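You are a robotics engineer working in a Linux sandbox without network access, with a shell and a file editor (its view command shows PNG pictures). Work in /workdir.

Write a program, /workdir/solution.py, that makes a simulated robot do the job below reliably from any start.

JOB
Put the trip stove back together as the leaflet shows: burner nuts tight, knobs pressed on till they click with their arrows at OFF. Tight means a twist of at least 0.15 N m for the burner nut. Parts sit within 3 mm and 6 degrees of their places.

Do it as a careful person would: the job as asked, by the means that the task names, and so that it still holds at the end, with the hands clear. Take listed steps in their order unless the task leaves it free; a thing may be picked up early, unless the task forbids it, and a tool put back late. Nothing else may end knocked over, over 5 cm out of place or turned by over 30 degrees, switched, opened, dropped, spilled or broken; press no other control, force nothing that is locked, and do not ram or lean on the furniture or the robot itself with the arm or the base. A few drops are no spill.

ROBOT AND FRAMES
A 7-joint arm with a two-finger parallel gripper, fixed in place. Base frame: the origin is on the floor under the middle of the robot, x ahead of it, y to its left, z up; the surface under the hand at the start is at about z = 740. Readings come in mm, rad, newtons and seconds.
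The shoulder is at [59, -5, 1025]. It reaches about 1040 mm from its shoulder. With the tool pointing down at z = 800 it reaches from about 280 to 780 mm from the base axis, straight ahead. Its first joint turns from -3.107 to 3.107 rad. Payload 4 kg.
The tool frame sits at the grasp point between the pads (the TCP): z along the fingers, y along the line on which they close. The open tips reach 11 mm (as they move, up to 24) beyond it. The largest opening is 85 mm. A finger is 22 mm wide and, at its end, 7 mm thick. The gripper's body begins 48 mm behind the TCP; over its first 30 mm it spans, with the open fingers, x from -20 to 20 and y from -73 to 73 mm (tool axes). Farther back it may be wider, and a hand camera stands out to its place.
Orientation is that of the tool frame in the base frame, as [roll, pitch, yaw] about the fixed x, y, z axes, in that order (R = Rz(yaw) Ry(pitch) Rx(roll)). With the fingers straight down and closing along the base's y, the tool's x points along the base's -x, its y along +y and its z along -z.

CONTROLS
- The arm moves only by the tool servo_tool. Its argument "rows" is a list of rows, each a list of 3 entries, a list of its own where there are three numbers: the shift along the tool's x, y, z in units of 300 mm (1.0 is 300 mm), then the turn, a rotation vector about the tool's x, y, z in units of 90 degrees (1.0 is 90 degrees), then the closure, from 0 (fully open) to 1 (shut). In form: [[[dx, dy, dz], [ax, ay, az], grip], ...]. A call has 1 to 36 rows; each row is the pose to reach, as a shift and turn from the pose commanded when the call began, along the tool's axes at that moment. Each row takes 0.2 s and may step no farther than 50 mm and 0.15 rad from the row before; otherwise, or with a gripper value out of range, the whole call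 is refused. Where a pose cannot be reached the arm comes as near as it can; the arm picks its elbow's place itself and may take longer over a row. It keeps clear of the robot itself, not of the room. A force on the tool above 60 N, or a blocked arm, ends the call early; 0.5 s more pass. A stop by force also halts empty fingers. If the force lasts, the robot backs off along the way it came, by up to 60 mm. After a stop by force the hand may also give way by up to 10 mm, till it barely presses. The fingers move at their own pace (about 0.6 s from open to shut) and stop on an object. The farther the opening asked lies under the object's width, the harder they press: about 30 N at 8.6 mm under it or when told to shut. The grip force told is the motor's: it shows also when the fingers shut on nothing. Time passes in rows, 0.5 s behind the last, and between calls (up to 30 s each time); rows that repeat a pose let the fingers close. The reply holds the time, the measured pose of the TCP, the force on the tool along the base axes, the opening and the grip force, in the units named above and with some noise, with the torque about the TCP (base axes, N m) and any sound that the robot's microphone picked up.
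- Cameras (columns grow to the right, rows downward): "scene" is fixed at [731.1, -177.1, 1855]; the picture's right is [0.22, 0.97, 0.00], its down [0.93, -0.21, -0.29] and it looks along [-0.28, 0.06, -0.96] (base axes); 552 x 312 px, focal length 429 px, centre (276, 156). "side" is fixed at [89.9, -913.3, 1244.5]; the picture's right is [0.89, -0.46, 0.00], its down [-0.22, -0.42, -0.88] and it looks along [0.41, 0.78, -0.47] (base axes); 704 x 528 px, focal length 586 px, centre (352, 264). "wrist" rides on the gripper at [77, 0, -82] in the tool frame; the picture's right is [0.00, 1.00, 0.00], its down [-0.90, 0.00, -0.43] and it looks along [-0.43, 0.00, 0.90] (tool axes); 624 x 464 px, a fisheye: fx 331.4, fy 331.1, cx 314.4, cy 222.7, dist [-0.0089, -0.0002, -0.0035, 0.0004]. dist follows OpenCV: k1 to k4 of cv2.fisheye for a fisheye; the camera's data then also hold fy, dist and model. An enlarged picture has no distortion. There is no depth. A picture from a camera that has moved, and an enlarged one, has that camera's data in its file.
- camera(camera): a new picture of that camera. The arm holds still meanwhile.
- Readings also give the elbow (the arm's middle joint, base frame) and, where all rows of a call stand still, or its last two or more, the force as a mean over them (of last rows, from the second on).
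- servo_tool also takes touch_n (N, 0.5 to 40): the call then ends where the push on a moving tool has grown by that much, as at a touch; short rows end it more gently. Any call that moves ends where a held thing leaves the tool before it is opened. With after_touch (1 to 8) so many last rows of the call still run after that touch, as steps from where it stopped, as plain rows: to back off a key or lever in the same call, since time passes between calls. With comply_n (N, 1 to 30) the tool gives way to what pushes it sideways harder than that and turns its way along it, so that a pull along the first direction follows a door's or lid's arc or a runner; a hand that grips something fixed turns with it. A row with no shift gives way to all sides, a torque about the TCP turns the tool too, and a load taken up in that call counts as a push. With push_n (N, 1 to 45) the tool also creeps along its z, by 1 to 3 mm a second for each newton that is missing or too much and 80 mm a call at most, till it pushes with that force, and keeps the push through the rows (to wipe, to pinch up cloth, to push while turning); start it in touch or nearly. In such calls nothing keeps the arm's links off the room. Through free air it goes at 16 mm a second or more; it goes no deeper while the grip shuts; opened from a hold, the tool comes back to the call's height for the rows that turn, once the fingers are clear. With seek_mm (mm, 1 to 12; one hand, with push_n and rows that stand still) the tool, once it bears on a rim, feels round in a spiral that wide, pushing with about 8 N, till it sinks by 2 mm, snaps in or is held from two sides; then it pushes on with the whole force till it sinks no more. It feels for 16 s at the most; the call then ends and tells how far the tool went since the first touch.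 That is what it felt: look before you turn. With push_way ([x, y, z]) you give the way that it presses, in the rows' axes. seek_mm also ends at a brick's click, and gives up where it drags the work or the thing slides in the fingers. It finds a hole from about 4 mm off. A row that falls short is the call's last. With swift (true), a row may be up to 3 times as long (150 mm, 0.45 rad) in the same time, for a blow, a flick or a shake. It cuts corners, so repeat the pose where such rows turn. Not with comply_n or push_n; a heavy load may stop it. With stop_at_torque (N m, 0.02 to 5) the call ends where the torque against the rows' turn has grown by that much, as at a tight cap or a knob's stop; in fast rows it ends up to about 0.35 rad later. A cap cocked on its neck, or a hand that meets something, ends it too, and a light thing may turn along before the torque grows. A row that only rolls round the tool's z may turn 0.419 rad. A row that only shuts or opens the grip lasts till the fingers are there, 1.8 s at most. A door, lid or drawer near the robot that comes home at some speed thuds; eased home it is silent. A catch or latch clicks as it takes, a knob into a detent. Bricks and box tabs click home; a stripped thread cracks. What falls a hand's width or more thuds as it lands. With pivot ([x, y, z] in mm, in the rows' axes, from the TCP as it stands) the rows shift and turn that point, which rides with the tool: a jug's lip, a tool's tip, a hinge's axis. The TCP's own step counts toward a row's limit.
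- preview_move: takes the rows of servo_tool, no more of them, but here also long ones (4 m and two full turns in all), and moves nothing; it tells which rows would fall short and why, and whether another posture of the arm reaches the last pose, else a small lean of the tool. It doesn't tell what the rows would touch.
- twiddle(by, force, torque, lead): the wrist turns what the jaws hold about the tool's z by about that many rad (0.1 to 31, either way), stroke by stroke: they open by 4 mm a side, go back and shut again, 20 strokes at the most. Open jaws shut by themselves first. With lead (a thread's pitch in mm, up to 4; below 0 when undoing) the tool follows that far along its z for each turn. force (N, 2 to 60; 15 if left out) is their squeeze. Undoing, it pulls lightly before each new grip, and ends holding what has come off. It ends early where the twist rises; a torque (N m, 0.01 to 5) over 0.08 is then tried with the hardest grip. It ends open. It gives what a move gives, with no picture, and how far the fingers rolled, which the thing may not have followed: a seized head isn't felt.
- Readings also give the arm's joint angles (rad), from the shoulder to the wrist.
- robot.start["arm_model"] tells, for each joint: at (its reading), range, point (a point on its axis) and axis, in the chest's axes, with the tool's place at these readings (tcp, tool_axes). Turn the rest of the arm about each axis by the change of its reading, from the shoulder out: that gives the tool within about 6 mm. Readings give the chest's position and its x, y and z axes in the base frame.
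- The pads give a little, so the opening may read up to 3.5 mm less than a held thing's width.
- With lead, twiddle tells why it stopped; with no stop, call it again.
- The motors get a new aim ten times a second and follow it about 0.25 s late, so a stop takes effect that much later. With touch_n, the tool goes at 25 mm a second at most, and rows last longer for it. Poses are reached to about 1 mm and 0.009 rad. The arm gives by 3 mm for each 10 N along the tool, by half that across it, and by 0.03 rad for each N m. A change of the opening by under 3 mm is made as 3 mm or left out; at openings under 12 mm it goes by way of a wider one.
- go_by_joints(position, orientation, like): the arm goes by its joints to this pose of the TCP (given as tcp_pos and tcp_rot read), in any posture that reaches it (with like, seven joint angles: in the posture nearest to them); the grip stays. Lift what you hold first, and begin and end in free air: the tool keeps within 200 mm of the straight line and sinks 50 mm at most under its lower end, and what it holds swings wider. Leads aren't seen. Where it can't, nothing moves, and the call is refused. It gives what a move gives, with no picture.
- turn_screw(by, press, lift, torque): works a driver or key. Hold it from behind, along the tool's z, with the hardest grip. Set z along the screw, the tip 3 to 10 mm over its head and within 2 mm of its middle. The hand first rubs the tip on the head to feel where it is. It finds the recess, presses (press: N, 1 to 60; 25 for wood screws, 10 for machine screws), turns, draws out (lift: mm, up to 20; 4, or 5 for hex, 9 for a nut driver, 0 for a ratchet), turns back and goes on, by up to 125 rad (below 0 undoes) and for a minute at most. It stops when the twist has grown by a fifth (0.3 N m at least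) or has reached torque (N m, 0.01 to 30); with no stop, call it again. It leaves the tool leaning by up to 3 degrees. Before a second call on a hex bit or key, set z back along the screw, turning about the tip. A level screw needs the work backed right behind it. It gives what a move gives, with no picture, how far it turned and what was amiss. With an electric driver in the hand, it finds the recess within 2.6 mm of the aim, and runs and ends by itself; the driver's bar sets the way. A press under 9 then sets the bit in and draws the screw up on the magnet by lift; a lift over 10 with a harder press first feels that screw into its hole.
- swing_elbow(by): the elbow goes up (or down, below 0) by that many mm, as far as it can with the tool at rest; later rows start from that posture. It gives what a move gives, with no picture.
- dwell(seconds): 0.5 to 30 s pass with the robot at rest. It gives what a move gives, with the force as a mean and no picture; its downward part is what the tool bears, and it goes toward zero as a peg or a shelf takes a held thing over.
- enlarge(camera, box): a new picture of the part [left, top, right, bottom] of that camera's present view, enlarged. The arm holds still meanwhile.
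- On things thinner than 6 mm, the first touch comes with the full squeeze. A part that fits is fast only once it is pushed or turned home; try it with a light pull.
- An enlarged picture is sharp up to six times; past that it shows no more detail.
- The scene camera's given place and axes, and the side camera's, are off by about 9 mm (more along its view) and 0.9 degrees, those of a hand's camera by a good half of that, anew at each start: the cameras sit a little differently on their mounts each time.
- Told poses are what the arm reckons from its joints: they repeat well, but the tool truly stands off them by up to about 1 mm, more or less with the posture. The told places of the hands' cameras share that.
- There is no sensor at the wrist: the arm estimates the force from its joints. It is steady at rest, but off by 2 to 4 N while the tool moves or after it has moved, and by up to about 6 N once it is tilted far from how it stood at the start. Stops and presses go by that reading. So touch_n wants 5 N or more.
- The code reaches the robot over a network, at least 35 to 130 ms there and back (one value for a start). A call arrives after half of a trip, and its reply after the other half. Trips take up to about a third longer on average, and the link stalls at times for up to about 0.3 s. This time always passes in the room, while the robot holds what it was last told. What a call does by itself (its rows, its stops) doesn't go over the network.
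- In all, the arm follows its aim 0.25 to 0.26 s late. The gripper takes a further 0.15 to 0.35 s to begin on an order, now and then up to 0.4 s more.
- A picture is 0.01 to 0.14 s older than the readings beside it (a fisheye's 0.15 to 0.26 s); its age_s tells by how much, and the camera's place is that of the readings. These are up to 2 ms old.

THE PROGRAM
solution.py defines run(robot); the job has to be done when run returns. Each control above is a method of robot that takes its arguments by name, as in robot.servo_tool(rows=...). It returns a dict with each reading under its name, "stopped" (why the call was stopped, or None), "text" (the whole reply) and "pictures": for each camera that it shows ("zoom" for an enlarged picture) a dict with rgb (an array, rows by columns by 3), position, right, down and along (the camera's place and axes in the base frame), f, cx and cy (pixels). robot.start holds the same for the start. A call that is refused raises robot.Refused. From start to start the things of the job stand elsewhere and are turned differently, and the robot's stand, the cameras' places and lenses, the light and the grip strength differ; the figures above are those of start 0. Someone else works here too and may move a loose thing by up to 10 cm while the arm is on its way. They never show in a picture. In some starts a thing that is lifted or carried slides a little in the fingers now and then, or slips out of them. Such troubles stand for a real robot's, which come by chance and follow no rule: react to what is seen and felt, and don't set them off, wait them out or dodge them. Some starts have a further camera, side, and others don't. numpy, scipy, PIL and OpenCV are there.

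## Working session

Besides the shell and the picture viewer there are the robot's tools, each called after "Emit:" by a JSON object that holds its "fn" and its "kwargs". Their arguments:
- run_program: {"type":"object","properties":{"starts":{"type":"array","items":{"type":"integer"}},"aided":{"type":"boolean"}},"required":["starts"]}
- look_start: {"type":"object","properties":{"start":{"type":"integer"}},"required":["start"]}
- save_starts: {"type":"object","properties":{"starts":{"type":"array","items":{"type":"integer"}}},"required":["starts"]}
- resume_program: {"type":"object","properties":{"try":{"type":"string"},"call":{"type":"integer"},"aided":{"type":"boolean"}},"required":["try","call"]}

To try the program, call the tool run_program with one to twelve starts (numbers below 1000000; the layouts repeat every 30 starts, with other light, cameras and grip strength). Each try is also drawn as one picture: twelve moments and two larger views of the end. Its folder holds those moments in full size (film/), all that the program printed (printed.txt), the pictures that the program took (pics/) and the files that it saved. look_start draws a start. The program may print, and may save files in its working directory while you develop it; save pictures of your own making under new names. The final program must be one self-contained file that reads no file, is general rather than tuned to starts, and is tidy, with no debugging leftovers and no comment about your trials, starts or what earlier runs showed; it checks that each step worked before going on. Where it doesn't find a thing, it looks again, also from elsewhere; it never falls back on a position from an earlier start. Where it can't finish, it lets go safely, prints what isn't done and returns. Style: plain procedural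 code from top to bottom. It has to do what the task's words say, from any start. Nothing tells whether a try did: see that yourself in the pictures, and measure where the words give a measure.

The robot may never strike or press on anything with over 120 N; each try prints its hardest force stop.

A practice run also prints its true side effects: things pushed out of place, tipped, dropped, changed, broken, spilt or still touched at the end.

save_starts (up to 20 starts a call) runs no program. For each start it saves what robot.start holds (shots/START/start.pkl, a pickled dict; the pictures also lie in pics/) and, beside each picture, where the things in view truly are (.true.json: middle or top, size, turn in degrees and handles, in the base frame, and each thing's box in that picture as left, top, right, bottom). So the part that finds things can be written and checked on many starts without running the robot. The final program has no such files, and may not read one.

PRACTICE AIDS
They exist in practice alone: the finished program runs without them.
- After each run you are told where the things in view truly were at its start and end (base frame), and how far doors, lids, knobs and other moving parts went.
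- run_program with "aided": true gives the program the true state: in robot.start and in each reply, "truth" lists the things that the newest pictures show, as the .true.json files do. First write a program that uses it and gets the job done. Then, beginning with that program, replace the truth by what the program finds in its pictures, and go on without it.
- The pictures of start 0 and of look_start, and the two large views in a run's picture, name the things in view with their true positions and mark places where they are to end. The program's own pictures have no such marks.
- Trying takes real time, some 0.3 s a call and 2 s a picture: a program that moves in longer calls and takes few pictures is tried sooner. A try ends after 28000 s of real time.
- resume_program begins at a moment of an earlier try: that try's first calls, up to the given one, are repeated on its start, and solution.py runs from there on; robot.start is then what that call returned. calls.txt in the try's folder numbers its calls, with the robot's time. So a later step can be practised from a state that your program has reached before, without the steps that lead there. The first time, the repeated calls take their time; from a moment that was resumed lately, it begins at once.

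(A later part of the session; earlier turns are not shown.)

```bash
cd /workdir; cat > summ.py <<'E'
import json,sys,glob,pickle,numpy as np
for s in range(30):
    seen={}
    for f in sorted(glob.glob(f'shots/{s}/pics/*.true.json')):
        d=json.load(open(f))
        for t in d['things']:
            seen[(t['name'],tuple(t['centre']))]=t
    st=pickle.load(open(f'shots/{s}/start.pkl','rb'))
    stove=[t for t in seen.values() if t['name']=='trip stove'][0]
    a=np.radians(stove['yaw']); R=np.array([[np.cos(a),np.sin(a)],[-np.sin(a),np.cos(a)]])
    c=np.array(stove['centre'][:2])
    print('==',s,'stove',stove['centre'],stove['yaw'],stove['size'],'tcp',st['tcp_pos'],st['tcp_rot'],list(st['pictures']),'chest',st['chest position'],'sh',st['arm_model']['point'][1], st['pictures']['scene']['rgb'].shape, st['pictures']['wrist']['rgb'].shape)
    out={}
    for k,t in sorted(seen.items()):
        if t['name']=='trip stove': continue
        p=R@(np.array(t['centre'][:2])-c)
        out.setdefault(t['name'].split()[-2]+' '+t['name'].split()[-1],[]).append((int(p[0]),int(p[1]))+((int(t['yaw']-stove['yaw']),) if 'bar' in t['name'] or 'wind' in t['name'] else ()))
    print('   ',out)
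E
python3 summ.py
```

```text
== 0 stove [445.0, -108.0, 792.0] -91.0 [436.0, 250.0, 104.0] tcp [489.4, -236.3, 1060.2] [3.14, 0.0, 3.141] ['scene', 'wrist', 'side'] chest [0.1, -0.1, 1024.9] sh [59.2, -5.3, 0.0] (312, 552, 3) (464, 624, 3)
    {'burner plate': [(-47, -191), (40, -188)], 'flame ring': [(-527, -165), (-539, 54)], 'simmer ring': [(-442, -123), (-315, 177)], 'drip pan': [(-306, -180), (-322, -40)], 'green windscreen': [(342, -14, 1), (341, 31, 1), (340, 111, 1)], 'grate bar': [(402, -127, 1), (360, -128, 1), (318, -129, 1), (276, -130, 1)]}
== 1 stove [502.0, -15.0, 792.0] -93.0 [436.0, 250.0, 104.0] tcp [419.6, 187.7, 1074.3] [3.142, 0.0, 3.141] ['scene', 'wrist', 'side'] chest [-0.1, 0.0, 1024.8] sh [60.2, -5.4, 0.0] (312, 552, 3) (464, 624, 3)
    {'burner plate': [(19, -221), (151, -207)], 'flame ring': [(-439, -214), (-300, 165)], 'simmer ring': [(-442, -139), (-449, -33)], 'drip pan': [(-292, -190), (-331, -51)], 'green windscreen': [(335, -9, 3), (333, 36, 3), (329, 116, 3)], 'grate bar': [(399, -121, 3), (357, -123, 3), (316, -125, 3), (274, -127, 3)]}
== 2 stove [444.0, 349.0, 792.0] -44.0 [436.0, 250.0, 104.0] tcp [223.7, 302.5, 1103.4] [-3.141, 0.0, 3.141] ['scene', 'wrist', 'side'] chest [0.1, 0.0, 1024.9] sh [64.7, -2.6, 0.0] (312, 552, 3) (464, 624, 3)
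    {'burner plate': [(-2, -207), (185, -200)], 'flame ring': [(-529, -50), (-439, -115)], 'simmer ring': [(-494, 94), (-267, 259)], 'drip pan': [(-323, -161), (-308, -32)], 'green windscreen': [(331, -41, -1), (333, 4, -1), (333, 84, -1)], 'grate bar': [(262, -155, -1), (303, -155, -1), (345, -156, -1), (388, -157, -1)]}
== 3 stove [524.0, -98.0, 792.0] -94.0 [436.0, 250.0, 104.0] tcp [423.3, 178.9, 1025.6] [-3.142, 0.0, 3.142] ['scene', 'wrist', 'side'] chest [-0.1, -0.0, 1024.8] sh [59.8, -5.4, 0.0] (312, 552, 3) (464, 624, 3)
    {'burner plate': [(59, -203), (210, -187)], 'flame ring': [(-463, -235), (-319, 181)], 'simmer ring': [(-530, -68), (-402, 88)], 'drip pan': [(-302, -209), (-292, -71)], 'green windscreen': [(354, -24, 4), (351, 21, 4), (345, 101, 4)], 'grate bar': [(420, -135, 4), (378, -137, 4), (336, -140, 4), (294, -143, 4)]}
== 4 stove [483.0, -152.0, 792.0] -92.0 [436.0, 250.0, 104.0] tcp [345.6, -303.0, 1026.0] [3.14, 0.0, 3.142] ['scene', 'wrist', 'side'] chest [0.1, 0.0, 1024.9] sh [56.1, -3.7, 0.0] (312, 552, 3) (464, 624, 3)
    {'burner plate': [(195, -228), (-31, -195)], 'flame ring': [(-495, -168), (-405, 131)], 'simmer ring': [(-531, -262), (-313, 103)], 'drip pan': [(-349, -234), (-318, -91)], 'green windscreen': [(349, -45, 2), (348, 0, 2), (345, 80, 2)], 'grate bar': [(411, -158, 2), (369, -160, 2), (327, -161, 2), (285, -163, 2)]}
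== 5 stove [464.0, -154.0, 792.0] -91.0 [436.0, 250.0, 104.0] tcp [448.7, -120.6, 1063.1] [-3.141, 0.0, -3.142] ['scene', 'wrist', 'side'] chest [0.1, 0.1, 1024.9] sh [60.6, -5.3, 0.0] (312, 552, 3) (464, 624, 3)
    {'burner plate': [(5, -220), (175, -182)], 'flame ring': [(-527, -196), (-441, -50)], 'simmer ring': [(-407, 25), (-413, 130)], 'drip pan': [(-306, -204), (-314, -77)], 'green windscreen': [(346, -32, 1), (345, 13, 1), (344, 93, 1)], 'grate bar': [(406, -146, 1), (364, -147, 1), (322, -148, 1), (280, -149, 1)]}
== 6 stove [527.0, -65.0, 792.0] -91.0 [436.0, 250.0, 104.0] tcp [454.4, 71.5, 1029.9] [3.142, 0.0, -3.141] ['scene', 'wrist', 'side'] chest [-0.2, 0.0, 1025.0] sh [57.0, -4.5, 0.0] (312, 552, 3) (464, 624, 3)
    {'burner plate': [(153, -207), (-13, -186)], 'flame ring': [(-437, -186), (-490, 91)], 'simmer ring': [(-429, -58), (-289, 100)], 'drip pan': [(-321, -202), (-313, -59)], 'green windscreen': [(335, -46, 1), (335, 0, 1), (333, 79, 1)], 'grate bar': [(395, -160, 1), (353, -160, 1), (311, -161, 1), (269, -162, 1)]}
== 7 stove [492.0, -18.0, 792.0] -89.0 [436.0, 250.0, 104.0] tcp [476.5, 261.6, 1021.8] [3.141, 0.0, -3.141] ['scene', 'wrist', 'side'] chest [-0.0, -0.0, 1024.9] sh [62.0, -5.0, 0.0] (312, 552, 3) (464, 624, 3)
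    {'burner plate': [(-9, -194), (145, -185)], 'flame ring': [(-562, -98), (-487, 144)], 'simmer ring': [(-459, -158), (-468, 19)], 'drip pan': [(-300, -130), (-355, 0)], 'green windscreen': [(331, -22, -1), (332, 23, -1), (333, 103, -1)], 'grate bar': [(387, -138, -1), (345, -138, -1), (303, -137, -1), (261, -136, -1)]}
== 8 stove [505.0, -106.0, 792.0] -94.0 [436.0, 250.0, 104.0] tcp [443.7, 0.4, 1086.9] [-3.142, 0.001, 3.14] ['scene', 'wrist', 'side'] chest [-0.2, -0.0, 1024.8] sh [64.5, 3.0, 0.0] (312, 552, 3) (464, 624, 3)
    {'burner plate': [(166, -216), (-56, -215)], 'flame ring': [(-431, -230), (-450, -58)], 'simmer ring': [(-567, -39), (-485, 87)], 'drip pan': [(-289, -219), (-315, -92)], 'green windscreen': [(345, -5, 4), (342, 39, 4), (336, 119, 4)], 'grate bar': [(411, -116, 4), (369, -119, 4), (327, -122, 4), (285, -125, 4)]}
== 9 stove [482.0, -91.0, 792.0] -93.0 [436.0, 250.0, 104.0] tcp [523.2, -164.8, 1014.5] [-3.14, 0.0, -3.138] ['scene', 'wrist', 'side'] chest [-0.0, -0.1, 1024.7] sh [60.5, -5.4, 0.0] (312, 552, 3) (464, 624, 3)
    {'burner plate': [(37, -230), (207, -208)], 'flame ring': [(-409, -113), (-493, -115)], 'simmer ring': [(-519, -19), (-450, 7)], 'drip pan': [(-327, -228), (-304, -85)], 'green windscreen': [(361, -38, 3), (359, 7, 3), (354, 87, 3)], 'grate bar': [(425, -149, 3), (383, -152, 3), (341, -154, 3), (299, -156, 3)]}
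== 10 stove [354.0, 446.0, 792.0] -44.0 [436.0, 250.0, 104.0] tcp [244.5, 413.7, 1062.3] [3.142, 0.0, 3.142] ['scene', 'wrist', 'side'] chest [-0.3, -0.1, 1024.8] sh [65.0, -2.0, 0.0] (312, 552, 3) (464, 624, 3)
    {'burner plate': [(16, -211), (116, -217)], 'flame ring': [(-499, -187), (-410, -122)], 'simmer ring': [(-400, -48), (-288, 130)], 'drip pan': [(-296, -200), (-307, -49)], 'green windscreen': [(364, -47, -1), (364, 0, -1), (366, 78, -1)], 'grate bar': [(294, -160, -1), (336, -161, -1), (377, -162, -1), (420, -162, -1)]}
== 11 stove [492.0, -147.0, 792.0] -87.0 [436.0, 250.0, 104.0] tcp [459.6, -207.6, 1059.1] [3.141, 0.0, 3.142] ['scene', 'wrist', 'side'] chest [-0.0, -0.1, 1025.0] sh [59.7, -5.4, 0.0] (312, 552, 3) (464, 624, 3)
    {'burner plate': [(196, -221), (-23, -185)], 'flame ring': [(-500, -70), (-400, 5)], 'simmer ring': [(-534, -164), (-499, 139)], 'drip pan': [(-340, -153), (-302, -10)], 'green windscreen': [(351, -35, -3), (354, 10, -3), (358, 90, -3)], 'grate bar': [(403, -153, -3), (361, -151, -3), (319, -148, -3), (277, -146, -3)]}
== 12 stove [517.0, 286.0, 792.0] -40.0 [436.0, 250.0, 104.0] tcp [459.9, -12.5, 1107.0] [3.14, 0.002, 3.14] ['scene', 'wrist', 'side'] chest [0.2, -0.1, 1024.8] sh [64.3, 3.2, 0.0] (312, 552, 3) (464, 624, 3)
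    {'burner plate': [(87, -216), (182, -243)], 'flame ring': [(-445, -136), (-527, -2)], 'simmer ring': [(-542, -165), (-315, 243)], 'drip pan': [(-326, -175), (-333, -31)], 'green windscreen': [(331, -71, -5), (335, -26, -5), (342, 53, -5)], 'grate bar': [(253, -181, -5), (295, -184, -5), (337, -187, -5), (379, -192, -5)]}
== 13 stove [436.0, 32.0, 792.0] -92.0 [436.0, 250.0, 104.0] tcp [545.9, 59.5, 1021.3] [3.141, 0.002, 3.14] ['scene', 'wrist', 'side'] chest [0.1, 0.0, 1024.7] sh [57.8, -4.9, 0.0] (312, 552, 3) (464, 624, 3)
    {'burner plate': [(-5, -197), (123, -186)], 'flame ring': [(-449, -210), (-561, -116)], 'simmer ring': [(-472, 15), (-446, 149)], 'drip pan': [(-324, -199), (-368, -14)], 'green windscreen': [(332, 0, 2), (330, 46, 2), (327, 126, 2)], 'grate bar': [(394, -112, 2), (352, -113, 2), (310, -115, 2), (268, -116, 2)]}
== 14 stove [546.0, -162.0, 792.0] -90.0 [436.0, 250.0, 104.0] tcp [441.7, 127.9, 1094.2] [3.141, 0.0, 3.14] ['scene', 'wrist', 'side'] chest [0.0, 0.1, 1025.0] sh [57.6, -4.8, 0.0] (312, 552, 3) (464, 624, 3)
    {'burner plate': [(95, -235), (-43, -213)], 'flame ring': [(-503, -84), (-440, 0)], 'simmer ring': [(-485, -237), (-561, -223)], 'drip pan': [(-306, -192), (-369, 164)], 'green windscreen': [(338, -71, 0), (338, -25, 0), (338, 54, 0)], 'grate bar': [(396, -186, 0), (354, -186, 0), (312, -186, 0), (270, -186, 0)]}
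== 15 stove [465.0, 310.0, 792.0] -41.0 [436.0, 250.0, 104.0] tcp [418.1, 191.3, 1090.4] [-3.141, 0.0, -3.142] ['scene', 'wrist', 'side'] chest [-0.2, -0.1, 1024.7] sh [60.4, -5.4, 0.0] (312, 552, 3) (464, 624, 3)
    {'burner plate': [(-14, -216), (123, -206)], 'flame ring': [(-479, -138), (-405, 241)], 'simmer ring': [(-510, -43), (-425, -33)], 'drip pan': [(-328, -140), (-310, 2)], 'green windscreen': [(337, -47, -4), (340, 0, -4), (346, 78, -4)], 'grate bar': [(261, -156, -4), (304, -159, -4), (345, -162, -4), (387, -165, -4)]}
== 16 stove [507.0, -164.0, 792.0] -87.0 [436.0, 250.0, 104.0] tcp [485.7, -88.8, 1046.2] [3.141, 0.0, -3.141] ['scene', 'wrist', 'side'] chest [0.1, -0.2, 1024.8] sh [61.4, -5.2, 0.0] (312, 552, 3) (464, 624, 3)
    {'burner plate': [(-58, -198), (88, -202)], 'flame ring': [(-451, 115), (-221, 282)], 'simmer ring': [(-463, -96), (-320, 139)], 'drip pan': [(-359, -163), (-323, -17)], 'green windscreen': [(333, -49, -3), (336, -3, -3), (340, 76, -3)], 'grate bar': [(385, -167, -3), (343, -165, -3), (301, -163, -3), (259, -160, -3)]}
== 17 stove [541.0, -121.0, 792.0] -88.0 [436.0, 250.0, 104.0] tcp [422.3, 2.4, 1079.7] [-3.141, 0.002, 3.14] ['scene', 'wrist', 'side'] chest [0.1, 0.0, 1024.7] sh [64.7, 2.7, 0.0] (312, 552, 3) (464, 624, 3)
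    {'burner plate': [(173, -203), (30, -193)], 'flame ring': [(-437, -111), (-565, -79)], 'simmer ring': [(-523, -172), (-424, 153)], 'drip pan': [(-313, -173), (-411, -3)], 'green windscreen': [(328, -27, -2), (329, 18, -2), (332, 98, -2)], 'grate bar': [(382, -144, -2), (340, -142, -2), (298, -141, -2), (256, -140, -2)]}
== 18 stove [524.0, -91.0, 792.0] -91.0 [436.0, 250.0, 104.0] tcp [430.7, 305.6, 1008.6] [3.141, 0.0, -3.141] ['scene', 'wrist', 'side'] chest [0.1, -0.1, 1024.9] sh [62.8, -4.6, 0.0] (312, 552, 3) (464, 624, 3)
    {'burner plate': [(158, -215), (-21, -216)], 'flame ring': [(-442, -184), (-454, -60)], 'simmer ring': [(-292, -55), (-427, 83)], 'drip pan': [(-310, -173), (-300, 158)], 'green windscreen': [(359, -42, 1), (358, 3, 1), (357, 83, 1)], 'grate bar': [(419, -156, 1), (377, -157, 1), (335, -158, 1), (293, -158, 1)]}
== 19 stove [506.0, -4.0, 792.0] -85.0 [436.0, 250.0, 104.0] tcp [429.9, -332.1, 1066.6] [-3.141, 0.0, 3.142] ['scene', 'wrist', 'side'] chest [0.1, -0.0, 1024.8] sh [57.1, -4.5, 0.0] (312, 552, 3) (464, 624, 3)
    {'burner plate': [(40, -212), (-96, -185)], 'flame ring': [(-525, -115), (-449, 198)], 'simmer ring': [(-436, 84), (-507, 93)], 'drip pan': [(-360, -161), (-318, -19)], 'green windscreen': [(341, -61, -5), (345, -15, -5), (352, 64, -5)], 'grate bar': [(389, -180, -5), (347, -176, -5), (306, -173, -5), (264, -169, -5)]}
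== 20 stove [524.0, -114.0, 792.0] -86.0 [436.0, 250.0, 104.0] tcp [435.3, 147.7, 1071.7] [-3.141, 0.0, 3.141] ['scene', 'wrist', 'side'] chest [-0.0, 0.0, 1024.7] sh [58.1, -5.0, 0.0] (312, 552, 3) (464, 624, 3)
    {'burner plate': [(106, -243), (21, -219)], 'flame ring': [(-522, -195), (-425, 13)], 'simmer ring': [(-437, -154), (-438, 120)], 'drip pan': [(-334, -198), (-319, -26)], 'green windscreen': [(331, -72, -4), (334, -26, -4), (340, 53, -4)], 'grate bar': [(381, -191, -4), (339, -188, -4), (297, -185, -4), (255, -182, -4)]}
== 21 stove [476.0, 249.0, 792.0] -47.0 [436.0, 250.0, 104.0] tcp [369.9, 271.5, 1067.4] [3.138, -0.002, -3.14] ['scene', 'wrist', 'side'] chest [0.2, -0.0, 1024.9] sh [62.8, -4.6, 0.0] (312, 552, 3) (464, 624, 3)
    {'burner plate': [(-30, -186), (205, -181)], 'flame ring': [(-466, -87), (-408, 185)], 'simmer ring': [(-545, 158), (-270, 249)], 'drip pan': [(-330, -141), (-320, -6)], 'green windscreen': [(338, 24, 2), (336, 70, 2), (334, 150, 2)], 'grate bar': [(274, -93, 2), (316, -91, 2), (359, -90, 2), (400, -87, 2)]}
== 22 stove [469.0, 309.0, 792.0] -43.0 [436.0, 250.0, 104.0] tcp [129.2, 441.4, 1050.3] [-3.142, 0.0, -3.142] ['scene', 'wrist', 'side'] chest [-0.1, -0.0, 1024.9] sh [65.3, -1.0, 0.0] (312, 552, 3) (464, 624, 3)
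    {'burner plate': [(-48, -182), (136, -211)], 'flame ring': [(-544, -142), (-454, -180)], 'simmer ring': [(-463, 21), (-413, 167)], 'drip pan': [(-329, -184), (-349, -25)], 'green windscreen': [(335, -37, -2), (337, 9, -2), (339, 88, -2)], 'grate bar': [(263, -149, -2), (306, -150, -2), (347, -152, -2), (389, -153, -2)]}
== 23 stove [454.0, 397.0, 792.0] -45.0 [436.0, 250.0, 104.0] tcp [224.1, 412.5, 1078.8] [3.14, 0.0, -3.141] ['scene', 'wrist', 'side'] chest [-0.0, -0.0, 1024.6] sh [65.0, -2.0, 0.0] (312, 552, 3) (464, 624, 3)
    {'burner plate': [(37, -184), (157, -200)], 'flame ring': [(-434, -178), (-475, 115)], 'simmer ring': [(-431, -32), (-357, -4)], 'drip pan': [(-323, -187), (-313, 183)], 'green windscreen': [(359, -26, 0), (359, 19, 0), (359, 98, 0)], 'grate bar': [(291, -141, 0), (333, -141, 0), (375, -142, 0), (417, -141, 0)]}
== 24 stove [565.0, -11.0, 792.0] -92.0 [436.0, 250.0, 104.0] tcp [361.2, 285.1, 1079.9] [3.141, 0.0, -3.142] ['scene', 'wrist', 'side'] chest [0.0, -0.1, 1024.9] sh [63.3, -4.2, 0.0] (312, 552, 3) (464, 624, 3)
    {'burner plate': [(-48, -208), (181, -186)], 'flame ring': [(-287, -69), (-500, -4)], 'simmer ring': [(-412, 103), (-303, 124)], 'drip pan': [(-312, -195), (-514, -156)], 'green windscreen': [(340, -28, 2), (338, 17, 2), (335, 97, 2)], 'grate bar': [(402, -141, 2), (360, -142, 2), (318, -143, 2), (276, -145, 2)]}
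== 25 stove [522.0, -71.0, 792.0] -91.0 [436.0, 250.0, 104.0] tcp [468.6, -216.8, 1051.4] [-3.14, 0.001, -3.141] ['scene', 'wrist', 'side'] chest [0.1, 0.0, 1024.9] sh [59.9, -5.4, 0.0] (312, 552, 3) (464, 624, 3)
    {'burner plate': [(38, -228), (147, -198)], 'flame ring': [(-402, -246), (-521, -188)], 'simmer ring': [(-522, -6), (-326, 97)], 'drip pan': [(-324, -127), (-480, 131)], 'green windscreen': [(329, -41, 1), (328, 4, 1), (327, 84, 1)], 'grate bar': [(389, -155, 1), (347, -155, 1), (305, -156, 1), (263, -157, 1)]}
== 26 stove [512.0, -160.0, 792.0] -85.0 [436.0, 250.0, 104.0] tcp [507.4, -24.4, 1014.8] [-3.141, 0.002, 3.14] ['scene', 'wrist', 'side'] chest [0.0, -0.0, 1024.9] sh [56.5, -4.1, 0.0] (312, 552, 3) (464, 624, 3)
    {'burner plate': [(163, -234), (42, -216)], 'flame ring': [(-423, -149), (-490, -29)], 'simmer ring': [(-539, -163), (-397, 262)], 'drip pan': [(-320, -153), (-365, -10)], 'green windscreen': [(335, -66, -5), (339, -20, -5), (346, 59, -5)], 'grate bar': [(383, -186, -5), (341, -182, -5), (299, -178, -5), (257, -175, -5)]}
== 27 stove [505.0, -11.0, 792.0] -89.0 [436.0, 250.0, 104.0] tcp [391.9, 156.3, 1110.9] [-3.142, 0.0, 3.14] ['scene', 'wrist', 'side'] chest [-0.0, -0.1, 1024.7] sh [58.4, -5.1, 0.0] (312, 552, 3) (464, 624, 3)
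    {'burner plate': [(-43, -213), (133, -195)], 'flame ring': [(-508, -192), (-492, -96)], 'simmer ring': [(-498, 70), (-301, 139)], 'drip pan': [(-313, -173), (-303, -37)], 'green windscreen': [(338, -35, -1), (339, 10, -1), (340, 90, -1)], 'grate bar': [(394, -151, -1), (352, -151, -1), (310, -150, -1), (268, -149, -1)]}
== 28 stove [392.0, 364.0, 792.0] -47.0 [436.0, 250.0, 104.0] tcp [317.7, 332.2, 1028.2] [-3.141, 0.0, 3.141] ['scene', 'wrist', 'side'] chest [-0.0, 0.0, 1024.7] sh [64.2, -3.4, 0.0] (312, 552, 3) (464, 624, 3)
    {'burner plate': [(-45, -194), (131, -189)], 'flame ring': [(-548, -177), (-442, -187)], 'simmer ring': [(-532, 30), (-434, -51)], 'drip pan': [(-334, -158), (-302, -29)], 'green windscreen': [(330, 2, 2), (328, 47, 2), (325, 128, 2)], 'grate bar': [(265, -115, 2), (308, -113, 2), (350, -112, 2), (392, -111, 2)]}
== 29 stove [447.0, -114.0, 792.0] -91.0 [436.0, 250.0, 104.0] tcp [459.9, -10.2, 1100.9] [3.141, 0.001, -3.142] ['scene', 'wrist', 'side'] chest [-0.0, -0.1, 1024.7] sh [64.3, 3.2, 0.0] (312, 552, 3) (464, 624, 3)
    {'burner plate': [(-54, -192), (124, -185)], 'flame ring': [(-476, -155), (-558, -5)], 'simmer ring': [(-386, 156), (-470, 208)], 'drip pan': [(-360, -195), (-338, -56)], 'green windscreen': [(336, -16, 1), (335, 29, 1), (334, 109, 1)], 'grate bar': [(396, -130, 1), (354, -130, 1), (312, -131, 1), (270, -132, 1)]}
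```

```bash
cd /workdir; cat > lib0.py <<'E'
import numpy as np, pickle
from scipy.spatial.transform import Rotation as Rot
class S: pass
def init(robot):
    S.robot=robot; S.last=robot.start; S.grip=0.0; S.n=0
def pose(r=None):
    r=r or S.last
    return np.array(r['tcp_pos'],float), Rot.from_euler('xyz',r['tcp_rot']).as_matrix()
def down(yaw,tilt=0.0):
    # tool down; camera looks toward heading yaw; tilt>0 leans fingers toward the heading
    R=np.array([[-1,0,0],[0,1,0],[0,0,-1.]])
    return Rot.from_euler('z',yaw).as_matrix()@Rot.from_euler('y',-tilt).as_matrix()@R
def rows_to(p,R,grip,step=45,astep=0.14):
    p0,R0=pose()
    d=R0.T@(np.array(p)-p0); w=Rot.from_matrix(R0.T@R).as_rotvec()
    n=int(max(1,np.ceil(np.linalg.norm(d)/step),np.ceil(np.linalg.norm(w)/astep)))
    return [[list(d*k/n/300),list(w*k/n/(np.pi/2)),grip] for k in range(1,n+1)]
def move(p,R,grip=None,step=45,**kw):
    if grip is not None: S.grip=grip
    rows=rows_to(p,R,S.grip,step)
    while len(rows)>36:
        S.last=S.robot.servo_tool(rows=rows[:36],**kw); rows=rows_to(p,R,S.grip,step)
    S.last=S.robot.servo_tool(rows=rows,**kw)
    return S.last
def show(tag=''):
    r=S.last
    print(tag,'|',r['text'].replace('\n','; '))
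def keep(name,r):
    pickle.dump(r,open(name+'.pkl','wb'))
E
cat > e1.py <<'E'
def run(robot):
    init(robot)
    print(robot.start.keys()); print(robot.start.get('truth'))
    r=move([520,-110,1000],down(0,0.5)); show(); print(r.keys(), r['pictures'].keys())
    r=robot.camera(camera='wrist'); print(r['text'])
    for box in ([112,60,312,210],[312,60,512,210],[112,190,312,340],[312,190,512,340]):
        r=robot.enlarge(camera='wrist',box=box); print(r['text']); print({k:(v if k!='rgb' else v.shape) for k,v in r['pictures']['zoom'].items()})
    r=robot.enlarge(camera='side',box=[360,90,600,300])
    r=robot.enlarge(camera='side',box=[190,180,450,380])
    r=robot.enlarge(camera='side',box=[230,330,470,528])
    r=robot.enlarge(camera='side',box=[360,270,600,480])
    r=robot.enlarge(camera='side',box=[130,170,370,350])
E
cat lib0.py e1.py > solution.py
```

```text
(no output)
```

Emit:
{"fn": "run_program", "kwargs": {"starts": [0], "aided": true}}

```text
start 0: the program ran to its end; ended at 3 s after 11 calls; force stops 0; side effects: none; picture: runs/003_start0/film.png
truly, at the start (base frame, mm): trip stove middle [445.0, -108.0, 792.0], turned -91.0 degrees; drip pan middle [270.0, 202.0, 748.0], turned -94.0 degrees; brass flame ring middle [509.0, 430.0, 744.0], turned -61.0 degrees; copper simmer ring middle [329.0, 337.0, 744.0], turned 71.0 degrees; copper simmer ring middle [628.0, 204.0, 744.0], turned -11.0 degrees; black burner plate middle [254.0, -57.0, 744.0], turned -88.0 degrees; brass flame ring middle [289.0, 422.0, 744.0], turned -12.0 degrees; black burner plate middle [256.0, -145.0, 744.0], turned 19.0 degrees; drip pan middle [410.0, 215.0, 748.0], turned -163.0 degrees; iron grate bar middle [310.0, -382.0, 779.0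], turned -90.0 degrees; iron grate bar middle [310.0, -424.0, 779.0], turned -90.0 degrees; green windscreen middle [471.0, -450.0, 802.0], turned -90.0 degrees; green windscreen middle [425.0, -450.0, 802.0], turned -90.0 degrees; iron grate bar middle [310.0, -466.0, 779.0], turned -90.0 degrees; iron grate bar middle [310.0, -508.0, 779.0], turned -90.0 degrees; green windscreen middle [551.0, -450.0, 802.0], turned -90.0 degrees
truly, at the end (base frame, mm): trip stove middle [445.0, -108.0, 792.0], turned -91.0 degrees; drip pan middle [270.0, 202.0, 748.0], turned -94.0 degrees; brass flame ring middle [509.0, 430.0, 744.0], turned -61.0 degrees; copper simmer ring middle [329.0, 337.0, 744.0], turned 71.0 degrees; copper simmer ring middle [628.0, 204.0, 744.0], turned -11.0 degrees; black burner plate middle [254.0, -57.0, 744.0], turned -88.0 degrees; brass flame ring middle [289.0, 422.0, 744.0], turned -12.0 degrees; black burner plate middle [256.0, -145.0, 744.0], turned 19.0 degrees; drip pan middle [410.0, 215.0, 748.0], turned -163.0 degrees; iron grate bar middle [310.0, -382.0, 779.0], turned -90.0 degrees; iron grate bar middle [310.0, -424.0, 779.0], turned -90.0 degrees; green windscreen middle [471.0, -450.0, 802.0], turned -90.0 degrees; green windscreen middle [425.0, -450.0, 802.0], turned -90.0 degrees; iron grate bar middle [310.0, -466.0, 779.0], turned -90.0 degrees; iron grate bar middle [310.0, -508.0, 779.0], turned -90.0 degrees; green windscreen middle [551.0, -450.0, 802.0], turned -90.0 degrees
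foot_top_z': [748.0, 856.0]}, {'name': 'green windscreen', 'centre': [425.0, -450.0, 802.0], 'size': [180.0, 6.0, 108.0], 'yaw': -90.0, 'tilt': 2, 'foot_top_z': [748.0, 856.0]}, {'name': 'iron grate bar', 'centre': [310.0, -466.0, 779.0], 'size': [10.0, 156.0, 63.0], 'yaw': -90.0, 'tilt': 0, 'foot_top_z': [748.0, 811.0]}, {'name': 'iron grate bar', 'centre': [310.0, -508.0, 779.0], 'size': [10.0, 156.0, 63.0], 'yaw': -90.0, 'tilt': 0, 'foot_top_z': [748.0, 811.0]}, {'name': 'green windscreen', 'centre': [551.0, -450.0, 802.0], 'size': [180.0, 6.0, 108.0], 'yaw': -90.0, 'tilt': 2, 'foot_top_z': [748.0, 856.0]}]
 | t: 1.5; tcp_pos: [520.1, -110.8, 1000.0]; tcp_rot: [-3.14, 0.501, 3.141]; ft_force: [1.0, 0.0, 0.0]; moment: [0.0, 0.06, -0.19]; grip_width: 85.2; grip_force: 0.0; joint angles: [0.464, 0.204, 0.96, 2.007, -0.651, 0.646, -2.241]; elbow: [145.0, 33.0, 1436.0]; joints allow a turn about the tool's z of: [1.222, -6.283]; chest position: [0.1, -0.1, 1024.9]; chest axes: [[1.0, 0.0, 0.0], [0.0, 1.0, 0.0], [0.0, 0.0, 1.0]]
dict_keys(['stopped', 'text', 't', 'tcp_pos', 'tcp_rot', 'ft_force', 'moment', 'grip_width', 'grip_force', 'joint angles', 'elbow', "joints allow a turn about the tool's z of", 'chest position', 'chest axes', 'truth', 'pictures']) dict_keys([])
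taken
2.42 times; it has an f, cx and cy of its own
{'position': array([ 413.5, -109.9, 1033.9]), 'right': array([ 2.0e-04,  1.0e+00, -1.7e-03]), 'down': array([0.5844, 0.0012, 0.8114]), 'along': array([ 0.8114, -0.0013, -0.5844]), 'f': 802.7, 'cx': 629.5, 'cy': 580.6, 'age_s': 0.239, 'rgb': (624, 624, 3)}
2.45 times; it has an f, cx and cy of its own
{'position': array([ 413.5, -109.9, 1033.9]), 'right': array([ 0.    ,  1.    , -0.0016]), 'down': array([0.5844, 0.0012, 0.8114]), 'along': array([ 0.8114, -0.001 , -0.5844]), 'f': 813.0, 'cx': 6.4, 'cy': 581.9, 'age_s': 0.239, 'rgb': (624, 624, 3)}
2.56 times; it has an f, cx and cy of its own
{'position': array([ 413.5, -109.9, 1033.9]), 'right': array([ 0.    ,  1.    , -0.0015]), 'down': array([0.5844, 0.0012, 0.8114]), 'along': array([ 0.8114, -0.0009, -0.5844]), 'f': 848.0, 'cx': 629.9, 'cy': 177.7, 'age_s': 0.229, 'rgb': (624, 624, 3)}
2.59 times; it has an f, cx and cy of its own
{'position': array([ 413.5, -110. , 1033.9]), 'right': array([-1.0e-04,  1.0e+00, -1.3e-03]), 'down': array([0.5845, 0.0011, 0.8114]), 'along': array([ 8.114e-01, -8.000e-04, -5.845e-01]), 'f': 858.5, 'cx': 6.3, 'cy': 177.0, 'age_s': 0.252, 'rgb': (624, 624, 3)}
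```

```bash
cd /workdir; ls -R runs/003_start0; cat runs/003_start0/calls.txt
```

```text
runs/003_start0:
calls.txt
film
film.png
pics
printed.txt
solution.py

runs/003_start0/film:
00_0s.png
01_0s.png
02_0s.png
03_0s.png
04_0s.png
05_0s.png
06_3s.png
07_3s.png
08_3s.png
09_3s.png
10_3s.png
11_3s.png

runs/003_start0/pics:
000_scene.json
000_scene.png
000_side.json
000_side.png
000_wrist.json
000_wrist.png
002_wrist.json
002_wrist.png
003_zoom.json
003_zoom.png
004_zoom.json
004_zoom.png
005_zoom.json
005_zoom.png
006_zoom.json
006_zoom.png
007_zoom.json
007_zoom.png
008_zoom.json
008_zoom.png
009_zoom.json
009_zoom.png
010_zoom.json
010_zoom.png
011_zoom.json
011_zoom.png
1 1.5 s servo_tool
2 1.6 s camera
3 1.6 s enlarge
4 1.8 s enlarge
5 1.8 s enlarge
6 2.0 s enlarge
7 2.1 s enlarge
8 2.2 s enlarge
9 2.3 s enlarge
10 2.4 s enlarge
11 2.5 s enlarge
```

```bash
cd /workdir; cat > mont.py <<'E'
import sys
from PIL import Image, ImageDraw
out=sys.argv[1]; cols=int(sys.argv[2]); sc=float(sys.argv[3]); fs=sys.argv[4:]
ims=[Image.open(f).convert('RGB') for f in fs]
ims=[i.resize((int(i.width*sc),int(i.height*sc)),Image.LANCZOS) if sc!=1 else i for i in ims]
w=max(i.width for i in ims); h=max(i.height for i in ims)
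W=Image.new('RGB',(w*cols,h*((len(ims)+cols-1)//cols)))
for k,i in enumerate(ims):
    ImageDraw.Draw(i).text((3,3),fs[k].split('/')[-1][:22],fill=(0,255,255))
    W.paste(i,((k%cols)*w,(k//cols)*h))
W.save(out)
E
P=runs/003_start0/pics; python3 mont.py v/a.png 2 1 $P/00[3-6]_zoom.png;  python3 mont.py v/b.png 2 1 $P/00[8-9]_zoom.png $P/01*zoom.png
```

```text
(no output)
```

View /workdir/v/a.png

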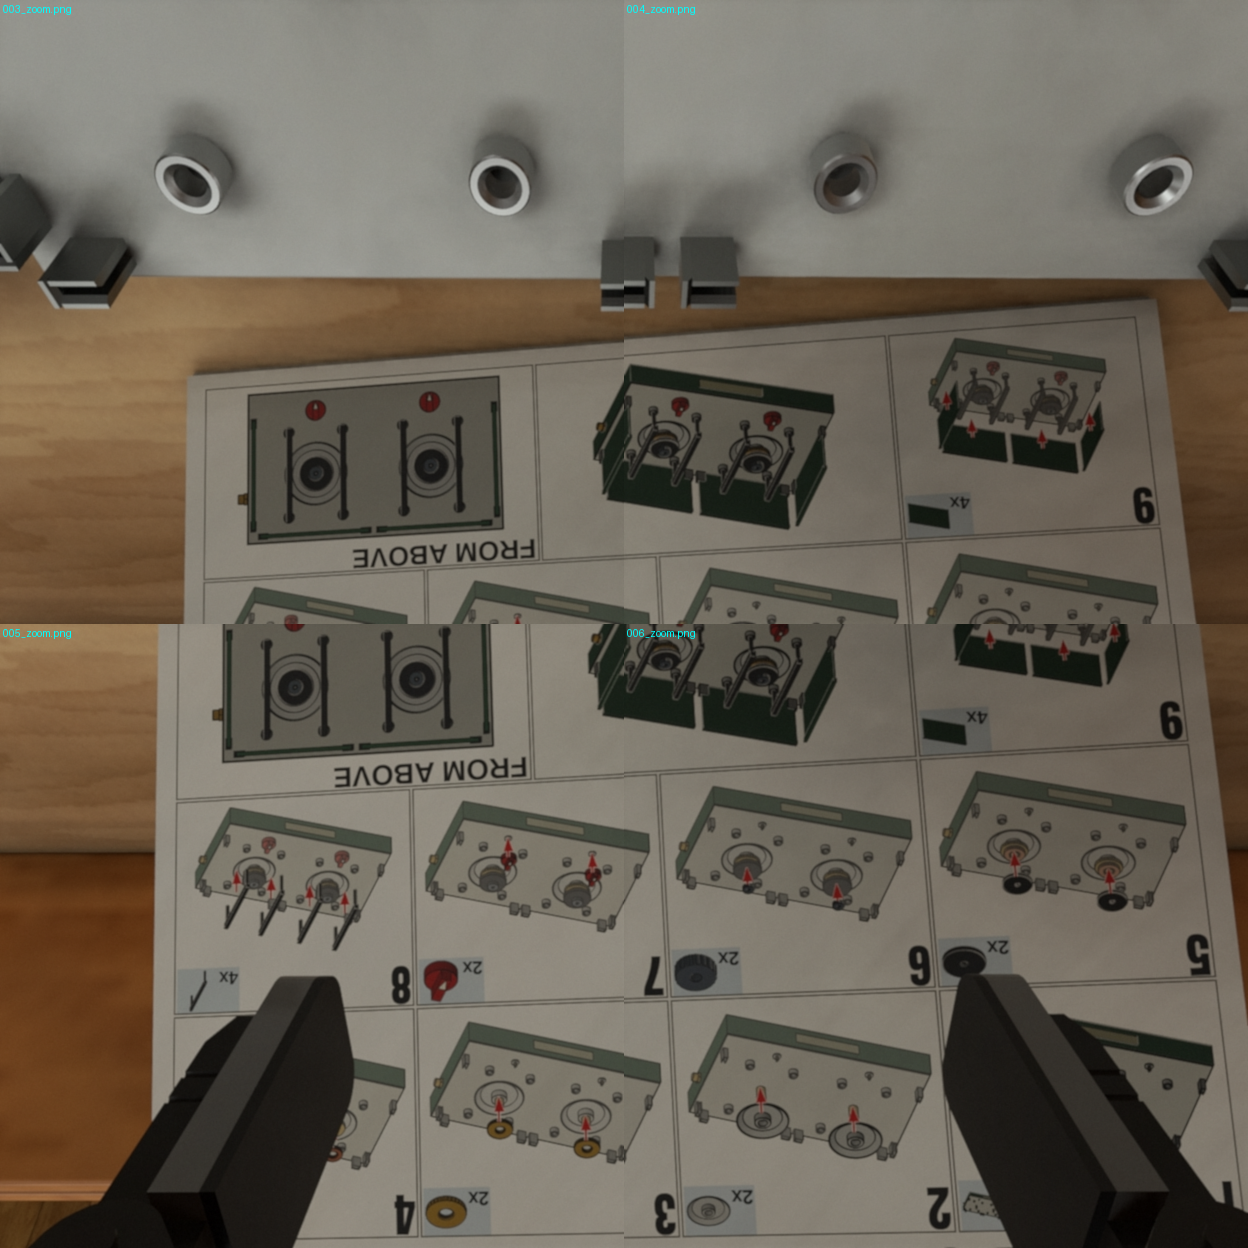

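View /workdir/v/b.png

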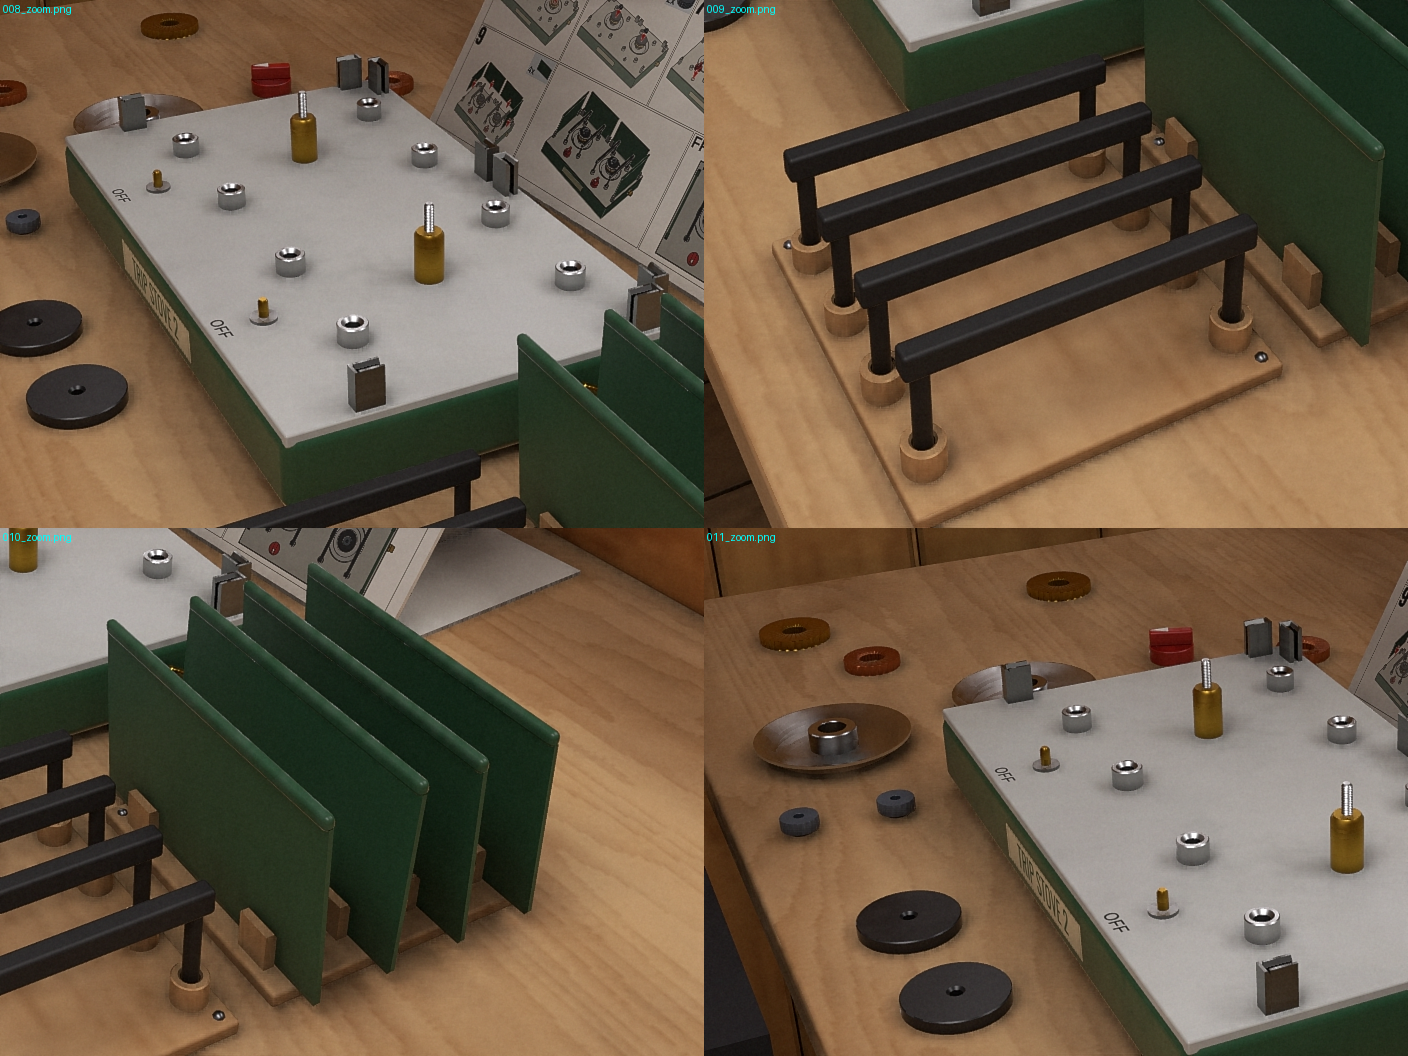

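```bash
cd /workdir; cat >> lib0.py <<'E'
def proj(pic,P):
    d=np.atleast_2d(P)-pic['position']
    x=d@pic['right']; y=d@pic['down']; z=d@pic['along']
    if pic.get('model')=='fisheye':
        r=np.hypot(x,y); th=np.arctan2(r,z); k=pic['dist']
        td=th*(1+k[0]*th**2+k[1]*th**4+k[2]*th**6+k[3]*th**8); s=td/np.maximum(r,1e-9)
        return np.c_[pic['cx']+pic['f']*x*s,pic['cy']+pic['fy']*y*s]
    return np.c_[pic['cx']+pic['f']*x/z,pic['cy']+pic['f']*y/z]
def wristcam():
    w=dict(S.robot.start['pictures']['wrist']); p0,R0=pose(S.robot.start); p,R=pose()
    T=R@R0.T
    w['position']=p+T@(w['position']-p0)
    for k in('right','down','along'): w[k]=T@w[k]
    return w
def zoom(P,half):
    u,v=proj(wristcam(),P)[0]
    u=np.clip(u,half,624-half); v=np.clip(v,half,464-half)
    return S.robot.enlarge(camera='wrist',box=[int(u-half),int(v-half),int(u+half),int(v+half)])['pictures']['zoom']
E
cat > e2.py <<'E'
def run(robot):
    init(robot)
    r=move([500,-60,1050],down(0,0.45)); show()
    r=robot.camera(camera='wrist')
    for v in (190,250,310):
        for u in (200,290,380):
            robot.enlarge(camera='wrist',box=[u-55,v-55,u+55,v+55])
    # stove from above
    move([480,-108,1050],down(0,-0.3)); show()
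    robot.camera(camera='wrist')
    zoom([445,-108,790],200)
    move([400,-200,900],down(0,-0.2)); show()
    robot.camera(camera='wrist')
    zoom([352,-198,795],52)
    zoom([455,-198,820],52)
    move([400,-20,900],down(0,-0.2)); show()
    zoom([352,-18,795],52)
    move([400,200,950],down(0,0)); 
    move([420,200,830],down(0,0)); show()
    robot.camera(camera='wrist')
    zoom([410,215,748],150)
    move([540,190,830],down(0,0)); show()
    robot.camera(camera='wrist')
    move([330,337,800],down(0,0)); show()
    robot.camera(camera='wrist')
    zoom([329,337,748],70)
    move([289,422,800],down(0,0)); show()
    zoom([289,422,748],80)
    move([270,70,850],down(0,0)); show()
    robot.camera(camera='wrist')
    move([254,-57,850],down(0,0)); show()
    zoom([254,-57,748],70)
E
cat lib0.py e2.py > solution.py
```

```text
(no output)
```

Emit:
{"fn": "run_program", "kwargs": {"starts": [0]}}

```text
start 0: the program ran to its end; ended at 26 s after 35 calls; force stops 0; side effects: none; picture: runs/004_start0/film.png
truly, at the start (base frame, mm): trip stove middle [445.0, -108.0, 792.0], turned -91.0 degrees; drip pan middle [270.0, 202.0, 748.0], turned -94.0 degrees; brass flame ring middle [509.0, 430.0, 744.0], turned -61.0 degrees; copper simmer ring middle [329.0, 337.0, 744.0], turned 71.0 degrees; copper simmer ring middle [628.0, 204.0, 744.0], turned -11.0 degrees; black burner plate middle [254.0, -57.0, 744.0], turned -88.0 degrees; brass flame ring middle [289.0, 422.0, 744.0], turned -12.0 degrees; black burner plate middle [256.0, -145.0, 744.0], turned 19.0 degrees; drip pan middle [410.0, 215.0, 748.0], turned -163.0 degrees; iron grate bar middle [310.0, -382.0, 779.0], turned -90.0 degrees; iron grate bar middle [310.0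, -424.0, 779.0], turned -90.0 degrees; green windscreen middle [471.0, -450.0, 802.0], turned -90.0 degrees; green windscreen middle [425.0, -450.0, 802.0], turned -90.0 degrees; iron grate bar middle [310.0, -466.0, 779.0], turned -90.0 degrees; iron grate bar middle [310.0, -508.0, 779.0], turned -90.0 degrees; green windscreen middle [551.0, -450.0, 802.0], turned -90.0 degrees
truly, at the end (base frame, mm): trip stove middle [445.0, -108.0, 792.0], turned -91.0 degrees; drip pan middle [270.0, 202.0, 748.0], turned -94.0 degrees; brass flame ring middle [509.0, 430.0, 744.0], turned -61.0 degrees; copper simmer ring middle [329.0, 337.0, 744.0], turned 71.0 degrees; copper simmer ring middle [628.0, 204.0, 744.0], turned -11.0 degrees; black burner plate middle [254.0, -57.0, 744.0], turned -88.0 degrees; brass flame ring middle [289.0, 422.0, 744.0], turned -12.0 degrees; black burner plate middle [256.0, -145.0, 744.0], turned 19.0 degrees; drip pan middle [410.0, 215.0, 748.0], turned -163.0 degrees; iron grate bar middle [310.0, -382.0, 779.0], turned -90.0 degrees; iron grate bar middle [310.0, -424.0, 779.0], turned -90.0 degrees; green windscreen middle [471.0, -450.0, 802.0], turned -90.0 degrees; green windscreen middle [425.0, -450.0, 802.0], turned -90.0 degrees; iron grate bar middle [310.0, -466.0, 779.0], turned -90.0 degrees; iron grate bar middle [310.0, -508.0, 779.0], turned -90.0 degrees; green windscreen middle [551.0, -450.0, 802.0], turned -90.0 degrees
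61, 1.957, -0.904, 1.019, -2.782]; elbow: [172.1, 288.8, 1310.0]; joints allow a turn about the tool's z of: [0.524, -6.283]; chest position: [0.1, -0.1, 1024.9]; chest axes: [[1.0, 0.0, 0.0], [0.0, 1.0, 0.0], [0.0, 0.0, 1.0]]
 | t: 13.0; tcp_pos: [540.0, 189.8, 828.8]; tcp_rot: [-3.14, -0.009, -3.136]; ft_force: [1.1, -1.3, -0.5]; moment: [-0.04, 0.15, -0.07]; grip_width: 85.2; grip_force: 0.1; joint angles: [0.953, 0.953, 1.082, 1.574, -0.888, 1.183, -2.817]; elbow: [268.1, 277.0, 1264.0]; joints allow a turn about the tool's z of: [0.349, -6.283]; chest position: [0.1, -0.1, 1024.9]; chest axes: [[1.0, 0.0, 0.0], [0.0, 1.0, 0.0], [0.0, 0.0, 1.0]]
 | t: 15.6; tcp_pos: [330.6, 337.6, 799.7]; tcp_rot: [3.14, 0.007, 3.14]; ft_force: [0.1, -1.3, -0.3]; moment: [0.09, -0.06, -0.1]; grip_width: 85.2; grip_force: 0.1; joint angles: [1.635, 0.998, 1.262, 1.918, -1.087, 1.126, -3.061]; elbow: [47.1, 356.9, 1247.9]; joints allow a turn about the tool's z of: [0.0, -6.283]; chest position: [0.1, -0.1, 1024.9]; chest axes: [[1.0, 0.0, 0.0], [0.0, 1.0, 0.0], [0.0, 0.0, 1.0]]
 | t: 17.8; tcp_pos: [303.5, 394.0, 800.0]; tcp_rot: [3.14, 0.003, -3.141]; ft_force: [0.6, -1.2, 0.4]; moment: [0.28, -0.04, -0.18]; grip_width: 85.2; grip_force: 0.0; joint angles: [1.735, 1.592, 1.916, 1.812, -1.51, 1.908, -3.061]; elbow: [5.0, 417.0, 1009.9]; out of reach, approached as far as the arm can: row 3 (row 3: joint 7 at its end (1 is at the shoulder); short by 31.0 mm and 0.0 rad); joints allow a turn about the tool's z of: [0.0, -6.109]; chest position: [0.1, -0.1, 1024.9]; chest axes: [[1.0, 0.0, 0.0], [0.0, 1.0, 0.0], [0.0, 0.0, 1.0]]
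 | t: 20.1; tcp_pos: [268.8, 70.4, 850.1]; tcp_rot: [3.131, 0.003, 3.142]; ft_force: [1.1, -1.2, 0.5]; moment: [0.2, 0.14, -0.15]; grip_width: 85.2; grip_force: 0.1; joint angles: [1.325, 1.073, 1.991, 2.515, -0.96, 1.401, -1.899]; elbow: [165.0, 358.0, 1220.1]; joints allow a turn about the tool's z of: [1.571, -6.283]; chest position: [0.1, 0.0, 1024.9]; chest axes: [[1.0, 0.0, 0.0], [0.0, 1.0, -0.0001], [0.0, 0.0001, 1.0]]
 | t: 26.0; tcp_pos: [254.4, -57.3, 851.5]; tcp_rot: [-3.135, -0.003, -3.14]; ft_force: [1.8, -1.0, 0.2]; moment: [0.04, 0.39, -0.25]; grip_width: 85.2; grip_force: 0.1; joint angles: [-0.356, 0.148, -0.084, 2.525, 0.045, 0.471, -2.908]; elbow: [116.0, -26.1, 1440.9]; joints allow a turn about the tool's z of: [0.175, -6.283]; chest position: [0.1, -0.1, 1024.9]; chest axes: [[1.0, 0.0, 0.0], [0.0, 1.0, 0.0], [0.0, 0.0, 1.0]]
```

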